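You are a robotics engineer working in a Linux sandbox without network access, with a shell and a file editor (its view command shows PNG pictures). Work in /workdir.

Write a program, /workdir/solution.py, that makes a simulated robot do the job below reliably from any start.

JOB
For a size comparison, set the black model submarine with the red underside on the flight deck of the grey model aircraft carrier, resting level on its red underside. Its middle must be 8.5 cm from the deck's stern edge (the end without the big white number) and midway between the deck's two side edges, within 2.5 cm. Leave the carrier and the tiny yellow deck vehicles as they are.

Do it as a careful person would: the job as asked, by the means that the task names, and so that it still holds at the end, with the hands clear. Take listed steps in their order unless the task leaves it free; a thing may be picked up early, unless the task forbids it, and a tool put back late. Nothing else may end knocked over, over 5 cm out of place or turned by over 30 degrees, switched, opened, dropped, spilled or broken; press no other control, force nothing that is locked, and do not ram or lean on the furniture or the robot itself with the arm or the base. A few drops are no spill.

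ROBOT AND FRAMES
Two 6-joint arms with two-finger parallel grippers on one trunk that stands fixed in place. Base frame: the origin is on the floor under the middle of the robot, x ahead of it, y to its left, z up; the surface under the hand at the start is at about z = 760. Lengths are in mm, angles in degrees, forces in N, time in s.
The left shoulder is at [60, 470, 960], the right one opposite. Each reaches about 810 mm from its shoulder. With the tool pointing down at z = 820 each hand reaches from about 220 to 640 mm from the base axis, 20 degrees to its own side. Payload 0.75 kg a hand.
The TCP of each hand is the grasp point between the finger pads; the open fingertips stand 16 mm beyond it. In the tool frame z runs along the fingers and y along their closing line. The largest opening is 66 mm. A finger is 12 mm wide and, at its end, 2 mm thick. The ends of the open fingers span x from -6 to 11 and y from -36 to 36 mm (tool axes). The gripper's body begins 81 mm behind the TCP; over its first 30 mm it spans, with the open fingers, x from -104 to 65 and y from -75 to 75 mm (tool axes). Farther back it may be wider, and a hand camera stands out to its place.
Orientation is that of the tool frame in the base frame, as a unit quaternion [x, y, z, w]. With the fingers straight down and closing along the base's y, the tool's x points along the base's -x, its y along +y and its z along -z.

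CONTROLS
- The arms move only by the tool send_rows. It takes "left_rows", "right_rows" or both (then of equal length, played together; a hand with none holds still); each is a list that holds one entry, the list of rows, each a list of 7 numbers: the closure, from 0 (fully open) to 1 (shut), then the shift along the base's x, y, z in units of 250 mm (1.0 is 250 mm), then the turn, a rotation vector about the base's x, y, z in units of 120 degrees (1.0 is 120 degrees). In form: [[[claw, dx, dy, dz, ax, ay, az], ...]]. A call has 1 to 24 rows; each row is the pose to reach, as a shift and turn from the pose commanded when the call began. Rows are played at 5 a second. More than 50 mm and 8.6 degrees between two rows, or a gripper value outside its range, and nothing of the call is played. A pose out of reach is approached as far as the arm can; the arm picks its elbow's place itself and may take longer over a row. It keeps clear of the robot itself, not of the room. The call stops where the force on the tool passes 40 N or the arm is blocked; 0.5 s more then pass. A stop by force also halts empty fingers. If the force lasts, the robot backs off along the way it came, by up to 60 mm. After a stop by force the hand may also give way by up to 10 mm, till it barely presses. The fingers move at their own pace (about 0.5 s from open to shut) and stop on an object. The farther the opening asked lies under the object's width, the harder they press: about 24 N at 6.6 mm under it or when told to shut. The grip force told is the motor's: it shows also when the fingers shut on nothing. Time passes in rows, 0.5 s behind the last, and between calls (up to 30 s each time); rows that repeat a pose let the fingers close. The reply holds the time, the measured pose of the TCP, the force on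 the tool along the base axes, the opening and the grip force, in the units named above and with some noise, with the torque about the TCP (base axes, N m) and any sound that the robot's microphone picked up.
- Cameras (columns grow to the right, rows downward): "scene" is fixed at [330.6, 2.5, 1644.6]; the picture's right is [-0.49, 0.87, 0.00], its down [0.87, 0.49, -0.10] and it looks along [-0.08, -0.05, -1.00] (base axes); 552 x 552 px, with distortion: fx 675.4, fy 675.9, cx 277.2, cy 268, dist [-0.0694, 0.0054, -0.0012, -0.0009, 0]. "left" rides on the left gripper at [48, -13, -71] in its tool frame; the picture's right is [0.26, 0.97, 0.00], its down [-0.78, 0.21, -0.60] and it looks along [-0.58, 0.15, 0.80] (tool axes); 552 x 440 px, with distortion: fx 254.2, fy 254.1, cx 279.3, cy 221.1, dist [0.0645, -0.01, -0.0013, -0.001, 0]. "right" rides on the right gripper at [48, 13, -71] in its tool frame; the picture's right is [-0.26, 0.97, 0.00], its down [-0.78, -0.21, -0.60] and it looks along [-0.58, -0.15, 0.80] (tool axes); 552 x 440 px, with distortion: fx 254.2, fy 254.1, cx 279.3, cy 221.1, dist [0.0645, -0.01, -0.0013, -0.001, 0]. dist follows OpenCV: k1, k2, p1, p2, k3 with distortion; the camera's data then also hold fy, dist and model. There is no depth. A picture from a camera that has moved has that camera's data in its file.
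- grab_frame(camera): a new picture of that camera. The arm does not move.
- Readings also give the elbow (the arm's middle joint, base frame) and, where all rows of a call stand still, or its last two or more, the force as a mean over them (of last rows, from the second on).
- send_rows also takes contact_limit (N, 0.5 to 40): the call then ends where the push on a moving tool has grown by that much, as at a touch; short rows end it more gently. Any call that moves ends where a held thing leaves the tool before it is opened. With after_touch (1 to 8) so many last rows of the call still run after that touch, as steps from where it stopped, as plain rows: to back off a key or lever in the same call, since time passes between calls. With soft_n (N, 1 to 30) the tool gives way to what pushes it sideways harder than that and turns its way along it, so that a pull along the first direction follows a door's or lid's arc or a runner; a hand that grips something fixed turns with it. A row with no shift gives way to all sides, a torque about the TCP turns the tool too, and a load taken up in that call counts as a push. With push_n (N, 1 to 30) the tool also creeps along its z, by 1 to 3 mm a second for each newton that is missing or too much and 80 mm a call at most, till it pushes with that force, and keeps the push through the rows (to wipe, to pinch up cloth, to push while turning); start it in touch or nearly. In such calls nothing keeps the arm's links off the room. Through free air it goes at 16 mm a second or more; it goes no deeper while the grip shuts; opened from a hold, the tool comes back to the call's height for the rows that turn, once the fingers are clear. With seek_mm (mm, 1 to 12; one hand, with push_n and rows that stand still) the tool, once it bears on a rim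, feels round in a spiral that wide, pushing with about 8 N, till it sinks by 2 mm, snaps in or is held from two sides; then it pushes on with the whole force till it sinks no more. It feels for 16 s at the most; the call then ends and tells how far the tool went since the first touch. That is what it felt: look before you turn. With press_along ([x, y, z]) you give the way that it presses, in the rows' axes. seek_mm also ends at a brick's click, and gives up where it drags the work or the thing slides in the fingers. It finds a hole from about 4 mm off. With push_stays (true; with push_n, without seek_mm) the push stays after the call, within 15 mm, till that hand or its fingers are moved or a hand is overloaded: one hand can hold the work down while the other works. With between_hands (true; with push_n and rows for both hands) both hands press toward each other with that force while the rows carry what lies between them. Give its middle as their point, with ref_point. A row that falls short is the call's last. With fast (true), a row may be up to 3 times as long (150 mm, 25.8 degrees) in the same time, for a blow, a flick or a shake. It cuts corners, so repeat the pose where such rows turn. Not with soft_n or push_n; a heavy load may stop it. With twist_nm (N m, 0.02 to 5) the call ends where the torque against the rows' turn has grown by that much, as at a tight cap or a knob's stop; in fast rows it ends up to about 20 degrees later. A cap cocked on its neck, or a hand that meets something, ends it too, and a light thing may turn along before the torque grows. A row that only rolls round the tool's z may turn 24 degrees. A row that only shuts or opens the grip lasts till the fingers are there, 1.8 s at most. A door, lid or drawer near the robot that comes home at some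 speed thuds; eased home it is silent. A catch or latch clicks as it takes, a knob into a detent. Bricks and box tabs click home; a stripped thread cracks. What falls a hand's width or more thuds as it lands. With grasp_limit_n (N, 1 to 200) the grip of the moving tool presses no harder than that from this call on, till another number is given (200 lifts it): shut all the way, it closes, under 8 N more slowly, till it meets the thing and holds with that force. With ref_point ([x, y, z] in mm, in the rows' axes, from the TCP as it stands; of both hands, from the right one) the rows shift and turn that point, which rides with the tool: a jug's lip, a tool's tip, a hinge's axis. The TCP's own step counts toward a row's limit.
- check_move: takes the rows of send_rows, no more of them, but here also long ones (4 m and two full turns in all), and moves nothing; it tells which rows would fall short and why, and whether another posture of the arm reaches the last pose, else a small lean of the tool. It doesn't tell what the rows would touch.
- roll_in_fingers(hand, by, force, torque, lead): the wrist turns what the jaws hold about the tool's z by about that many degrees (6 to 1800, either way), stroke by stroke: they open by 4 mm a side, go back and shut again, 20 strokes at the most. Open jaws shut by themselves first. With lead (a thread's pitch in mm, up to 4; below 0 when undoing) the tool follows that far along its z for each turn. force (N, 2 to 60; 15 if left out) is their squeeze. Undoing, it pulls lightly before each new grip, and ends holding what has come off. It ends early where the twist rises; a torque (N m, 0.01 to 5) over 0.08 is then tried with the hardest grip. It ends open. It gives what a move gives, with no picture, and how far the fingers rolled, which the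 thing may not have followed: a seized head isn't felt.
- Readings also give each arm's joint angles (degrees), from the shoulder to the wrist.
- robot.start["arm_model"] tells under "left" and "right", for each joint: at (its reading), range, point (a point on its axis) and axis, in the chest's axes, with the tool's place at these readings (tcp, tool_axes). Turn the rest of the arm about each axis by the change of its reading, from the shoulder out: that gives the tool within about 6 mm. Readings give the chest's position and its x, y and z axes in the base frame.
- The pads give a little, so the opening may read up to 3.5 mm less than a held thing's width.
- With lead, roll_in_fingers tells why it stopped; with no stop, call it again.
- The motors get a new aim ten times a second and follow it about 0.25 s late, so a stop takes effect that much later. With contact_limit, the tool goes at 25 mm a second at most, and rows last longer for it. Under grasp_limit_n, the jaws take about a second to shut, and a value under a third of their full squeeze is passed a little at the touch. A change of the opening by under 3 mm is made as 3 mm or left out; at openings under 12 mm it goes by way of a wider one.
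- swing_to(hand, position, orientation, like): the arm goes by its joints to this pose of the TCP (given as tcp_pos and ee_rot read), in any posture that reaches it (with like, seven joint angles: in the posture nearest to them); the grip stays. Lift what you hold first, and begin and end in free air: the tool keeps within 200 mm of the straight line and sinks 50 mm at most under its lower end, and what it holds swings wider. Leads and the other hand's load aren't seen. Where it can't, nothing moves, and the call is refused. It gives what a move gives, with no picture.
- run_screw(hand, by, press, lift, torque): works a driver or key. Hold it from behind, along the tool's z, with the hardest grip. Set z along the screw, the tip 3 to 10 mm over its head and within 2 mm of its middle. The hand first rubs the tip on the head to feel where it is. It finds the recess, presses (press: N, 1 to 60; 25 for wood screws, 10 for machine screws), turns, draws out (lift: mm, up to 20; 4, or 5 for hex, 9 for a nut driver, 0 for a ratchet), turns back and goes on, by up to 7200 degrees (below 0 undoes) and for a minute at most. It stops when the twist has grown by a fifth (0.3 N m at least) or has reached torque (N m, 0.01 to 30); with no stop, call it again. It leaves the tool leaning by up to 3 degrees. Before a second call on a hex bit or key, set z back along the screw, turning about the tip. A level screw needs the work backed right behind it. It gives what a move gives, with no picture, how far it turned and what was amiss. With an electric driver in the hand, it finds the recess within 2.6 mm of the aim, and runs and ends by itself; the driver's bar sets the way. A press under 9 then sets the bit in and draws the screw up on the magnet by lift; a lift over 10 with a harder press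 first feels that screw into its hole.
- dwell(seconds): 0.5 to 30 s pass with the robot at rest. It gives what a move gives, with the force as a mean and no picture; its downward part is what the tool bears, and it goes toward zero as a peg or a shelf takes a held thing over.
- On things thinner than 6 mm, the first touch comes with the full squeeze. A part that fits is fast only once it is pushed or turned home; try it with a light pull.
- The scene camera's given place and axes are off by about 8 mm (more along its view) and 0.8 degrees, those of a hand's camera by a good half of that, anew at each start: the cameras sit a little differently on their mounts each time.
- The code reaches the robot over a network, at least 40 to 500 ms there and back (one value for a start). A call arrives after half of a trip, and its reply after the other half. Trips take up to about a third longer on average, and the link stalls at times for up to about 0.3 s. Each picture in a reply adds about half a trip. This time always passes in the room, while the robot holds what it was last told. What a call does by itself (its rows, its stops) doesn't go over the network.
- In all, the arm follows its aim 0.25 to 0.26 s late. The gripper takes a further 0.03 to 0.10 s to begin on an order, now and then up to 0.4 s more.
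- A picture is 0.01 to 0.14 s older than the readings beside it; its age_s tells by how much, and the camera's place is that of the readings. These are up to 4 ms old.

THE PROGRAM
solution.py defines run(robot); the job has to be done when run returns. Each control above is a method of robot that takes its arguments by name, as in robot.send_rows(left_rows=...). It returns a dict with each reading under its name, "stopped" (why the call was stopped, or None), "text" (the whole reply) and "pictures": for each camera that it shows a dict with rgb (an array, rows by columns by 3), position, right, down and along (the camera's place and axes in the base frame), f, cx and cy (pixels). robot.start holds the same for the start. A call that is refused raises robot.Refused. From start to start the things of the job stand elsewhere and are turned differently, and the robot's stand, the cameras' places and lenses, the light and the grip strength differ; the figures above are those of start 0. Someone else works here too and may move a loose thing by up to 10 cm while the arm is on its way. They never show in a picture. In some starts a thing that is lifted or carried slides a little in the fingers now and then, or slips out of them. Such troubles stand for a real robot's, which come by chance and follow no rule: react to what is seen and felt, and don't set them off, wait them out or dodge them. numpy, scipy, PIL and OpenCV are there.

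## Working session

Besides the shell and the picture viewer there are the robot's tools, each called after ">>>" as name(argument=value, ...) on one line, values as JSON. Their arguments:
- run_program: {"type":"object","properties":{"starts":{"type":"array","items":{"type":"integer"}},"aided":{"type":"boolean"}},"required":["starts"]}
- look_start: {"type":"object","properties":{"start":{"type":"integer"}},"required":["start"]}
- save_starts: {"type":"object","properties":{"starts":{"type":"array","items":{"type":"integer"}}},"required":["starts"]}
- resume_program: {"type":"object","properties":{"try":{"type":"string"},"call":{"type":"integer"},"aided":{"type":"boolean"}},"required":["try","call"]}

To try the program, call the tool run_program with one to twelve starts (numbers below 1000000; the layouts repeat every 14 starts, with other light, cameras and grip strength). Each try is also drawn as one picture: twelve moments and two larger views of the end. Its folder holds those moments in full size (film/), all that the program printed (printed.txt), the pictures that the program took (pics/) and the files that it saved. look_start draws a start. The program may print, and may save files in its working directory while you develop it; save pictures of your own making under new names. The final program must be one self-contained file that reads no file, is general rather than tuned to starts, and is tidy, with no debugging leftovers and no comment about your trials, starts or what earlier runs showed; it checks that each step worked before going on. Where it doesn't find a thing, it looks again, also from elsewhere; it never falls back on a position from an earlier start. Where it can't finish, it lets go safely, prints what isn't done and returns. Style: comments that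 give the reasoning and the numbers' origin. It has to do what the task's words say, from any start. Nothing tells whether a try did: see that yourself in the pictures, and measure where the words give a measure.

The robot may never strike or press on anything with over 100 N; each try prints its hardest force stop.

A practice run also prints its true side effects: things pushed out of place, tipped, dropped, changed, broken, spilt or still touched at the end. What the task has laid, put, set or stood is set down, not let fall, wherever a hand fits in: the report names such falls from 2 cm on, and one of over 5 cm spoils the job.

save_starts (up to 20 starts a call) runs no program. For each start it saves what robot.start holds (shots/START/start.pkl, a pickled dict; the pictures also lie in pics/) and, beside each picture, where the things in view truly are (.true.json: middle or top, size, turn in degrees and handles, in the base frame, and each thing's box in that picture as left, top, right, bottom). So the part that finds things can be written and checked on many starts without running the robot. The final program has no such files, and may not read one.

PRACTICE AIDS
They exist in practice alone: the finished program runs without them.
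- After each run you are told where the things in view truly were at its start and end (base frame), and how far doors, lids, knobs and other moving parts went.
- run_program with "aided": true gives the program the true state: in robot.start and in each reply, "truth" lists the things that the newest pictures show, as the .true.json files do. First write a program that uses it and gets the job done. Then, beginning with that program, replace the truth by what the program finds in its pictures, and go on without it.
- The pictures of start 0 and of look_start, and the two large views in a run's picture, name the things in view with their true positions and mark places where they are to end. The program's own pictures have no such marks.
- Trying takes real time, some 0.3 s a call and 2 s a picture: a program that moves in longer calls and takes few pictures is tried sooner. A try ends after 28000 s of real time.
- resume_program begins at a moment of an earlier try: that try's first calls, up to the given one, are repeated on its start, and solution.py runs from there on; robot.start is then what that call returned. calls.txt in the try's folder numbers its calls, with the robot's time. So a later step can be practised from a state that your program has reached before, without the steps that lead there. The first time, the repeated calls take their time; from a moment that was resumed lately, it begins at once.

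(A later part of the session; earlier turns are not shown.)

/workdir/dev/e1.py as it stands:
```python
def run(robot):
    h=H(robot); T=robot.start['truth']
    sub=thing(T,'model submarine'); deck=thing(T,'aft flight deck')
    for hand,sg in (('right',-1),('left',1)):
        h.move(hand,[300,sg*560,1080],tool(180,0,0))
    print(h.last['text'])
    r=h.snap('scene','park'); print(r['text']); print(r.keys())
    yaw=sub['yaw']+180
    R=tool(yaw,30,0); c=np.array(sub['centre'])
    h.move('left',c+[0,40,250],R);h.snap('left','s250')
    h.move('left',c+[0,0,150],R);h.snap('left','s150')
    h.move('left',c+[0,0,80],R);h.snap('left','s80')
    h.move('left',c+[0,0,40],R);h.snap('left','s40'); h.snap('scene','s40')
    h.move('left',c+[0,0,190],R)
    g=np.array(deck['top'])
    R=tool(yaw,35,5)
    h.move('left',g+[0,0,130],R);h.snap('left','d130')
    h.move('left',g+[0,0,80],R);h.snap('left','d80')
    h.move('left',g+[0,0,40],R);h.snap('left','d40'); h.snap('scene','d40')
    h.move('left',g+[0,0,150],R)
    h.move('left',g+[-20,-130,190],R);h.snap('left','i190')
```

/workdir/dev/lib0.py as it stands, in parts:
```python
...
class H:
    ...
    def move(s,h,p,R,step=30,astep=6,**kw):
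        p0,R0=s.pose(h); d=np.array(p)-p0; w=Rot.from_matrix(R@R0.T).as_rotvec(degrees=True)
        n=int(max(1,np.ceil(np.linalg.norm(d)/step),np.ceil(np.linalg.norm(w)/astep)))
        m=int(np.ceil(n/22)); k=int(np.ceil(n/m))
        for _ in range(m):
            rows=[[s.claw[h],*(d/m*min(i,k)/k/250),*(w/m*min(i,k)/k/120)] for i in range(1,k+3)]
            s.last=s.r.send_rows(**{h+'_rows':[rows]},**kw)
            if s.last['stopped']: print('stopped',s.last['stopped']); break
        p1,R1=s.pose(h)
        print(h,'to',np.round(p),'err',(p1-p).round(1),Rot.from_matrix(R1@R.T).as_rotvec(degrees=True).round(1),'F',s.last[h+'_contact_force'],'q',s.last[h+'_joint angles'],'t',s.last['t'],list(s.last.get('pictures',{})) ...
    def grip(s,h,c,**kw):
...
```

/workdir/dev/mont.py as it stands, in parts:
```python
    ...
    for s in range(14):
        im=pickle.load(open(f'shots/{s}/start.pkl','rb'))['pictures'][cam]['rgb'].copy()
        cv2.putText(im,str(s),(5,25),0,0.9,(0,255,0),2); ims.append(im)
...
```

View /workdir/dev/t.png

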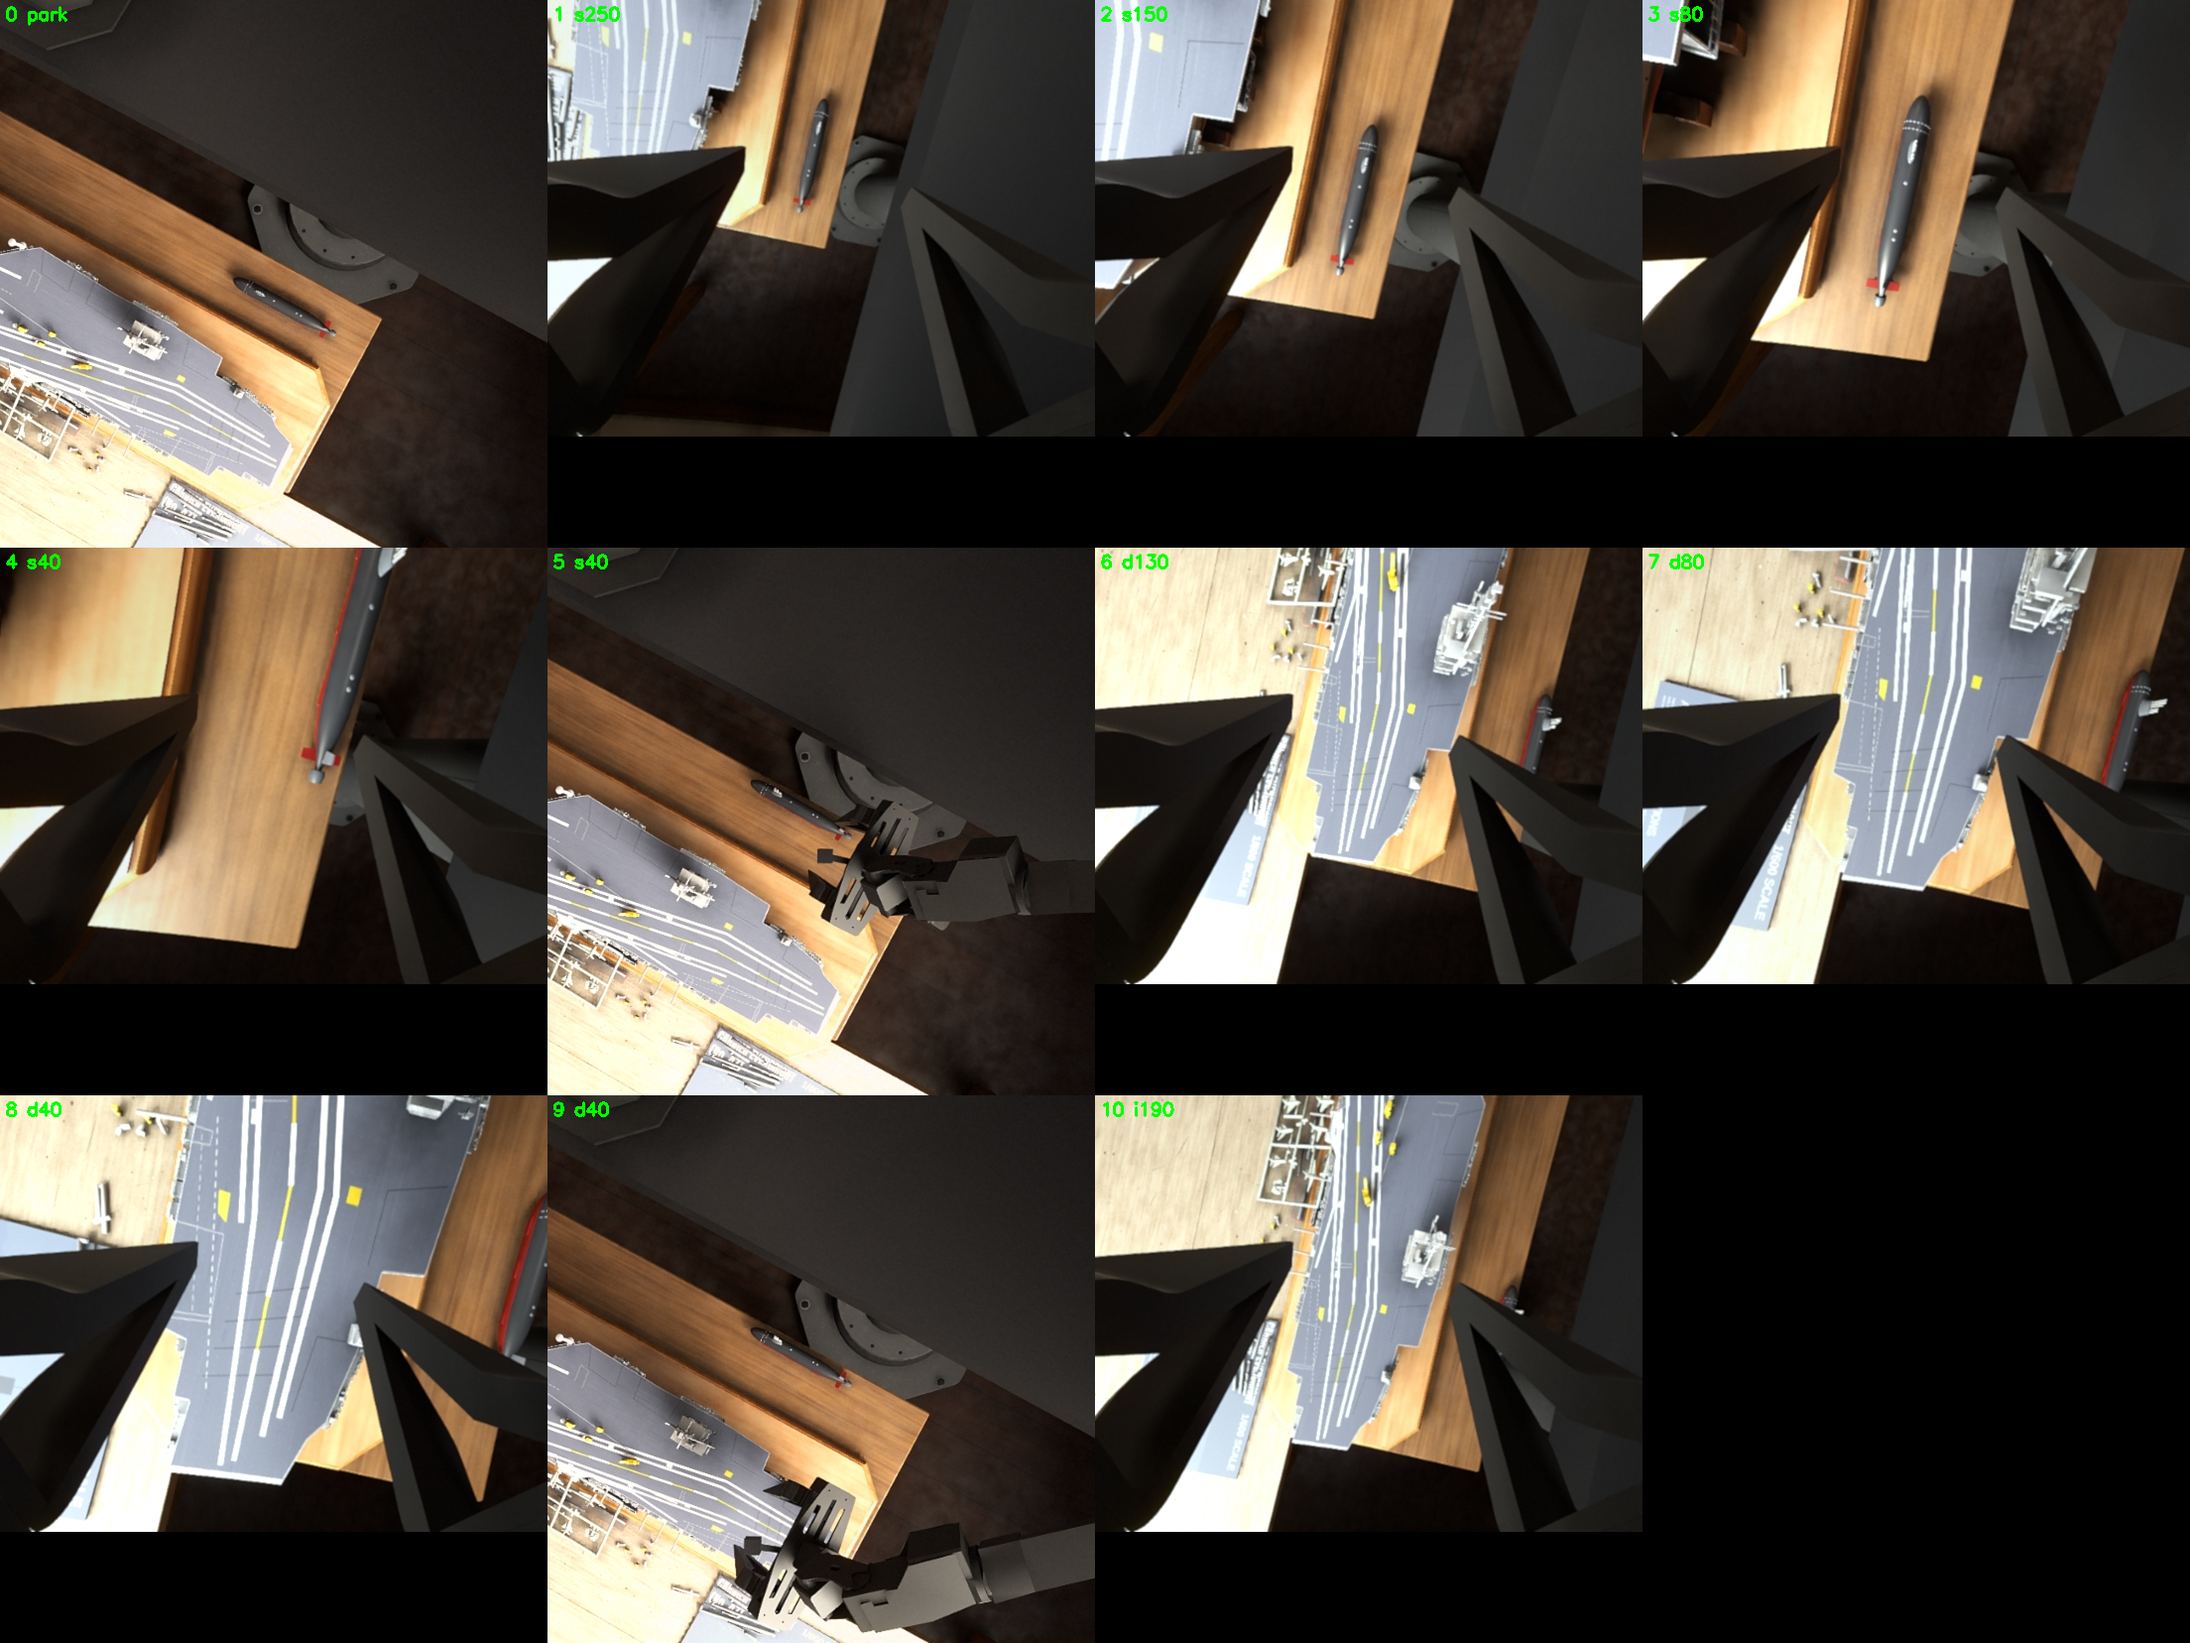

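```bash
cd /workdir; cat > dev/cam.py <<'E'
import numpy as np,cv2,pickle,json
from scipy.spatial.transform import Rotation as Rot
class Cam:
    def __init__(s,p):
        s.rgb=p['rgb'];s.c=np.array(p['position'],float)
        M=np.array([p['right'],p['down'],p['along']],float).T
        u,_,vt=np.linalg.svd(M);s.R=u@vt
        s.f=np.array([p['f'],p.get('fy',p['f'])]);s.pp=np.array([p['cx'],p['cy']]);s.d=np.array(p.get('dist',np.zeros(5)))
    def proj(s,P,c=None,R=None):
        q=(P-(s.c if c is None else c))@(s.R if R is None else R)
        x=q[...,0]/q[...,2];y=q[...,1]/q[...,2];r2=x*x+y*y;k1,k2,p1,p2,k3=s.d
        g=1+r2*(k1+r2*(k2+r2*k3))
        return np.stack([x*g+2*p1*x*y+p2*(r2+2*x*x),y*g+p1*(r2+2*y*y)+2*p2*x*y],-1)*s.f+s.pp
def truth(s):
    d={}
    for c in ['scene','left','right']:
        for o in json.load(open(f'/workdir/shots/{s}/pics/000_{c}.true.json'))['things']: d[o['name']]=o
    return d
def grid(u0,u1,v0,v1,res):
    U,V=np.meshgrid(np.arange(u0,u1,res),np.arange(v1,v0,-res)); return np.stack([U,V,0*U],-1)
def deckpose(o):
    return np.array(o['top']),Rot.from_euler('z',o['yaw']+180,degrees=True).as_matrix()
def sample(im,px): return cv2.remap(im,px[...,0].astype(np.float32),px[...,1].astype(np.float32),cv2.INTER_CUBIC)
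E
cat > dev/mk1.py <<'E'
import sys;sys.path.insert(0,'/workdir/dev')
from cam import *
G=grid(-110,490,-110,110,0.5)
ims={}
for s in range(20):
    c=Cam(pickle.load(open(f'shots/{s}/start.pkl','rb'))['pictures']['scene']);o,R=deckpose(truth(s)['aft flight deck'])
    ims[s]=sample(c.rgb,c.proj(G@R.T+o))
def feat(im):
    g=im[...,0].astype(np.float32); return cv2.GaussianBlur(g,(0,0),2)-cv2.GaussianBlur(g,(0,0),10)
ref=ims[1]
m=np.zeros(ref.shape[:2],np.uint8); m[150:340,60:1100]=255; 
Ws={};
for s,im in ims.items():
    r=cv2.matchTemplate(feat(im),feat(ref)[160:330,80:480],cv2.TM_CCOEFF_NORMED);_,mx,_,l=cv2.minMaxLoc(r)
    W=np.array([[1,0,l[0]-80],[0,1,l[1]-160]],np.float32)
    try:
        mm=((m>0)&(im.max(2)>60)).astype(np.uint8)
        cc,W=cv2.findTransformECC(feat(ref),feat(im),W,cv2.MOTION_AFFINE,(3,100,1e-5),mm,1)
    except Exception as e: cc=0
    print(s,round(mx,2),round(cc,2),W.round(3).ravel())
    if cc>0.7: Ws[s]=W
Wm=np.mean(list(Ws.values()),0);print(Wm,len(Ws))
h3=lambda W:np.vstack([W,[0,0,1]])
out=[]
for s,W in Ws.items():
    a=cv2.warpAffine(ims[s],(h3(W)@np.linalg.inv(h3(Wm)))[:2],ref.shape[1::-1],flags=cv2.INTER_CUBIC|cv2.WARP_INVERSE_MAP).astype(float)
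    a[a.max(2)<45]=np.nan; out.append(a)
T=np.nan_to_num(np.nanmedian(out,0)).astype(np.uint8)
np.save('dev/T_scene.npy',T)
T=cv2.resize(T,None,fx=1.5,fy=1.5,interpolation=cv2.INTER_CUBIC)
for u in range(-100,490,50): cv2.line(T,((u+110)*3,0),((u+110)*3,12),(0,255,0));cv2.putText(T,str(u),((u+110)*3-10,25),0,0.4,(0,100,0))
cv2.drawMarker(T,(330,330),(0,255,0))
cv2.imwrite('dev/t.png',T[...,::-1])
E
python3 dev/mk1.py
```

```text
0 0.67 0.71 [ 1.0140e+00  1.9000e-02 -2.3959e+01 -1.8000e-02  1.0140e+00 -8.8240e+00]
1 1.0 1.0 [ 1.  0. -0. -0.  1.  0.]
2 0.66 0.65 [ 1.0060e+00 -6.9000e-02  3.0469e+01 -1.6000e-02  1.0330e+00  1.8020e+00]
3 0.82 0.69 [ 1.0180e+00 -1.1000e-02  1.7268e+01 -7.0000e-03  1.0170e+00 -5.6315e+01]
4 0.82 0.73 [ 1.0180e+00  1.7000e-02  2.7460e+00  1.0000e-03  1.0140e+00 -2.5101e+01]
5 0.67 0.54 [ 1.0040e+00  1.3000e-02 -4.4310e+00 -7.0000e-03  1.0350e+00 -6.1567e+01]
6 0.78 0.68 [ 1.0040e+00  9.0000e-03 -2.4620e+00  8.0000e-03  9.9900e-01 -1.1116e+01]
7 0.76 0.74 [ 1.0000e+00  1.2000e-02  4.1980e+00 -1.2000e-02  9.9100e-01 -2.3871e+01]
8 0.72 0.83 [ 1.0170e+00  1.9000e-02  1.9102e+01 -1.6000e-02  1.0110e+00 -2.1893e+01]
9 0.56 0.62 [ 1.0070e+00  3.8000e-02 -1.1360e+00 -1.2000e-02  1.0030e+00 -3.6341e+01]
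10 0.67 0.72 [ 9.9700e-01 -1.3000e-02  4.0482e+01 -2.0000e-03  9.9300e-01  1.0286e+01]
11 0.73 0.67 [ 1.004  0.008  0.324 -0.013  1.002 -3.875]
12 0.75 0.72 [ 1.0190e+00  1.2000e-02  3.7848e+01 -1.3000e-02  1.0180e+00 -1.2642e+01]
13 0.75 0.59 [ 1.0170e+00 -1.0000e-03 -1.0592e+01 -1.1000e-02  9.9600e-01 -2.4922e+01]
14 0.76 0.63 [ 9.8400e-01 -3.8000e-02  4.3042e+01  9.0000e-03  9.8600e-01  1.5642e+01]
15 0.76 0.76 [ 1.0000e+00 -7.0000e-03  1.5411e+01  3.0000e-03  1.0040e+00 -2.8462e+01]
16 0.79 0.75 [ 1.0080e+00 -1.1000e-02  1.0441e+01 -3.0000e-03  1.0080e+00  1.0340e+00]
17 0.76 0.61 [ 1.0050e+00 -4.0000e-03 -3.1240e+00  5.0000e-03  1.0040e+00 -1.7721e+01]
18 0.8 0.83 [ 1.0120e+00  1.0000e-02 -2.5301e+01 -8.0000e-03  1.0040e+00 -7.9970e+00]
19 0.84 0.78 [ 1.0190e+00 -7.0000e-03  8.6410e+00  7.0000e-03  1.0140e+00 -3.1495e+01]
[[ 1.0093040e+00  4.7555249e-03  8.1462841e+00]
 [-5.6018448e-03  1.0063918e+00 -1.3542310e+01]] 11
```

View /workdir/dev/t.png

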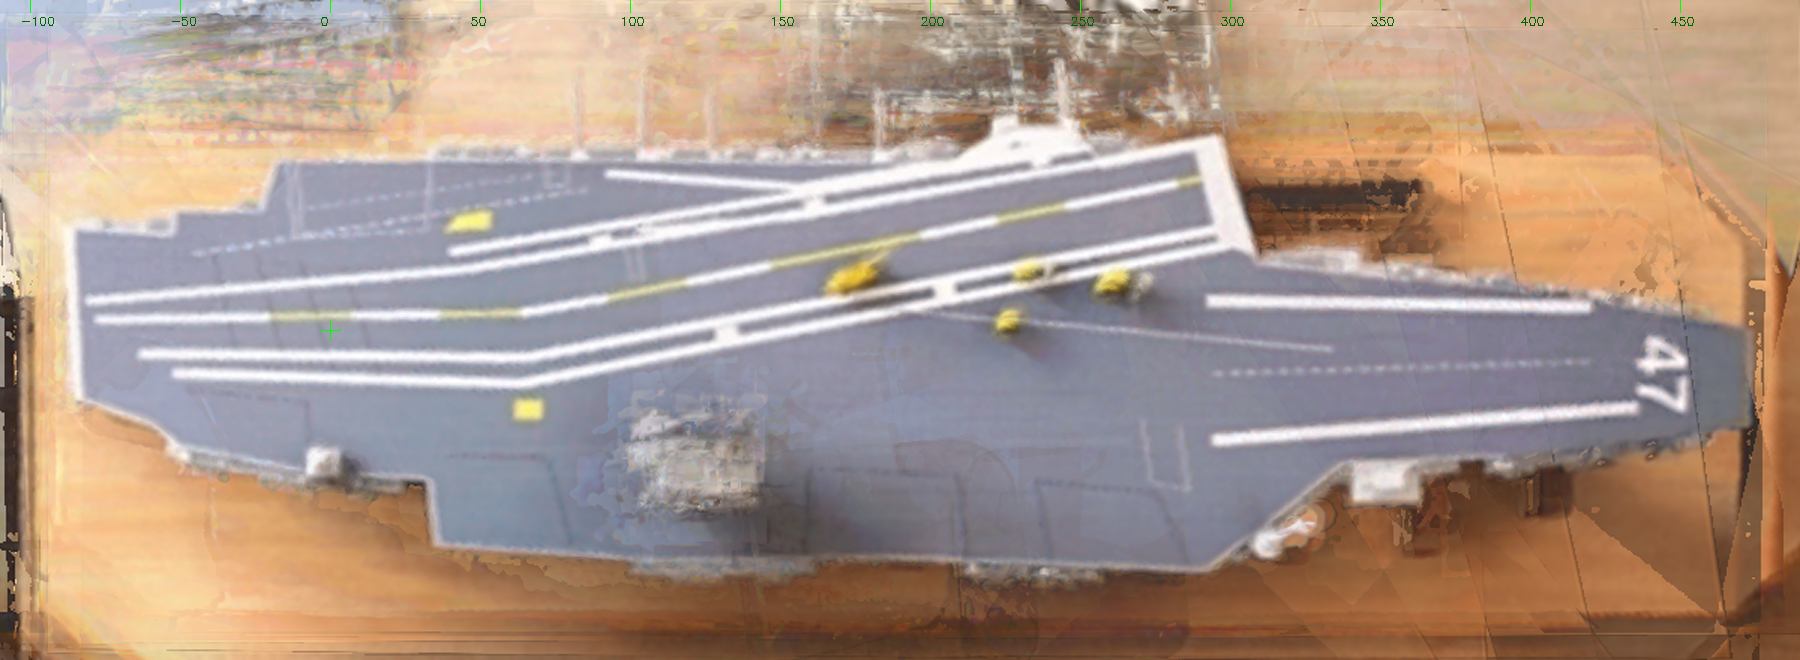

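```bash
cd /workdir; cat > dev/lib0.py <<'E'
import numpy as np, pickle, cv2
from scipy.spatial.transform import Rotation as Rot
def tool(yaw,pitch,roll):
    R0=np.diag([1.,-1,-1])
    return Rot.from_euler('ZXY',[yaw,roll,-pitch],degrees=True).as_matrix()@R0
class H:
    def __init__(s,robot):
        s.r=robot; s.last=robot.start; s.log=[]; s.moves=[]; s.claw={'left':0.,'right':0.}
        s.cmd={h:s.pose(h) for h in s.claw}; s.truth=robot.start.get('truth')
    def pose(s,h): return np.array(s.last[h+'_tcp_pos']),Rot.from_quat(s.last[h+'_ee_rot']).as_matrix()
    def rd(s): return {k:v for k,v in s.last.items() if k not in('pictures','text','arm_model')}
    def move(s,h,p,R,step=30,astep=6,hold=2,**kw):
        p0,R0=s.cmd[h]; d=np.array(p)-p0; w=Rot.from_matrix(R@R0.T).as_rotvec(degrees=True)
        n=int(max(1,np.ceil(np.linalg.norm(d)/step),np.ceil(np.linalg.norm(w)/astep)))
        m=int(np.ceil(n/(24-hold))); k=int(np.ceil(n/m))
        for _ in range(m):
            rows=[[s.claw[h],*(d/m*min(i,k)/k/250),*(w/m*min(i,k)/k/120)] for i in range(1,k+1+hold)]
            s.last=s.r.send_rows(**{h+'_rows':[rows]},**kw)
            if s.last['stopped']: print('stopped',s.last['stopped']); break
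        p1,R1=s.pose(h); s.cmd[h]=(np.array(p,float),R)
        s.moves.append(dict(hand=h,cmd=s.cmd[h],read=s.rd()))
        print(h,'to',np.round(p),'err',(p1-p).round(1),Rot.from_matrix(R1@R.T).as_rotvec(degrees=True).round(1),'F',s.last[h+'_contact_force'],'q',s.last[h+'_joint angles'],'t',s.last['t'])
    def grip(s,h,c,**kw):
        s.claw[h]=c; s.last=s.r.send_rows(**{h+'_rows':[[[c,0,0,0,0,0,0]]*4]},**kw); print('grip',s.last[h+'_grip_width'],s.last[h+'_gripper_force'])
    def snap(s,cam,tag):
        r=s.r.grab_frame(camera=cam); s.truth=r.get('truth')
        s.log.append(dict(tag=tag,cam=cam,pic=r['pictures'][cam],read=s.rd(),truth=r.get('truth'),cmd=dict(s.cmd)))
        s.save(); return r
    def save(s):
        pickle.dump(s.log,open('log.pkl','wb'));pickle.dump(dict(moves=s.moves,start=s.r.start),open('moves.pkl','wb'))
def thing(t,n):
    t=t['things'] if isinstance(t,dict) else t
    return next((o for o in t if o['name']==n),None)
E
cat > dev/e2.py <<'E'
def run(robot):
    h=H(robot); T=robot.start['truth']
    sub=thing(T,'model submarine'); deck=thing(T,'aft flight deck')
    for hand,sg in (('right',-1),('left',1)):
        h.move(hand,[300,sg*560,1080],tool(180,0,0))
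    h.snap('scene','park')
    yaw=deck['yaw']+180; g=np.array(deck['top']); D=Rot.from_euler('z',yaw,degrees=True).as_matrix()
    fl=0 if deck['yaw']<100 else 180
    for k,(off,dy,a,b) in enumerate([((-20,-20,150),0,35,10),((-10,-10,110),0,35,10),((0,0,70),0,35,10),((0,0,45),0,35,10),((-10,0,90),0,35,10),((-30,-30,110),-15,25,10),((-30,-20,110),15,30,0),((-20,-20,100),0,40,20),((-20,-20,100),0,30,0)]):
        h.move('left',g+D@off,tool(yaw+dy+fl,a,b if not fl else b-10));h.snap('left',f'd{k}')
        if k==2:
            for c in (0.35,0.7,1.0):
                h.grip('left',c);h.snap('left',f'c{c}')
            h.grip('left',0)
    c=np.array(sub['centre']);R=tool(yaw+fl,35,0)
    h.move('left',g+D@[-20,-20,160],R)
    h.move('left',c+[0,0,220],R);h.snap('left','s220')
    for z in (140,90,60,40):
        sub=thing(h.truth,'model submarine') or sub; c=np.array(sub['centre'])
        h.move('left',c+[0,0,z],R);h.snap('left',f's{z}')
    h.move('left',c+[0,0,200],R)
    h.save()
E
cat dev/lib0.py dev/e2.py > solution.py
```

```text
(no output)
```

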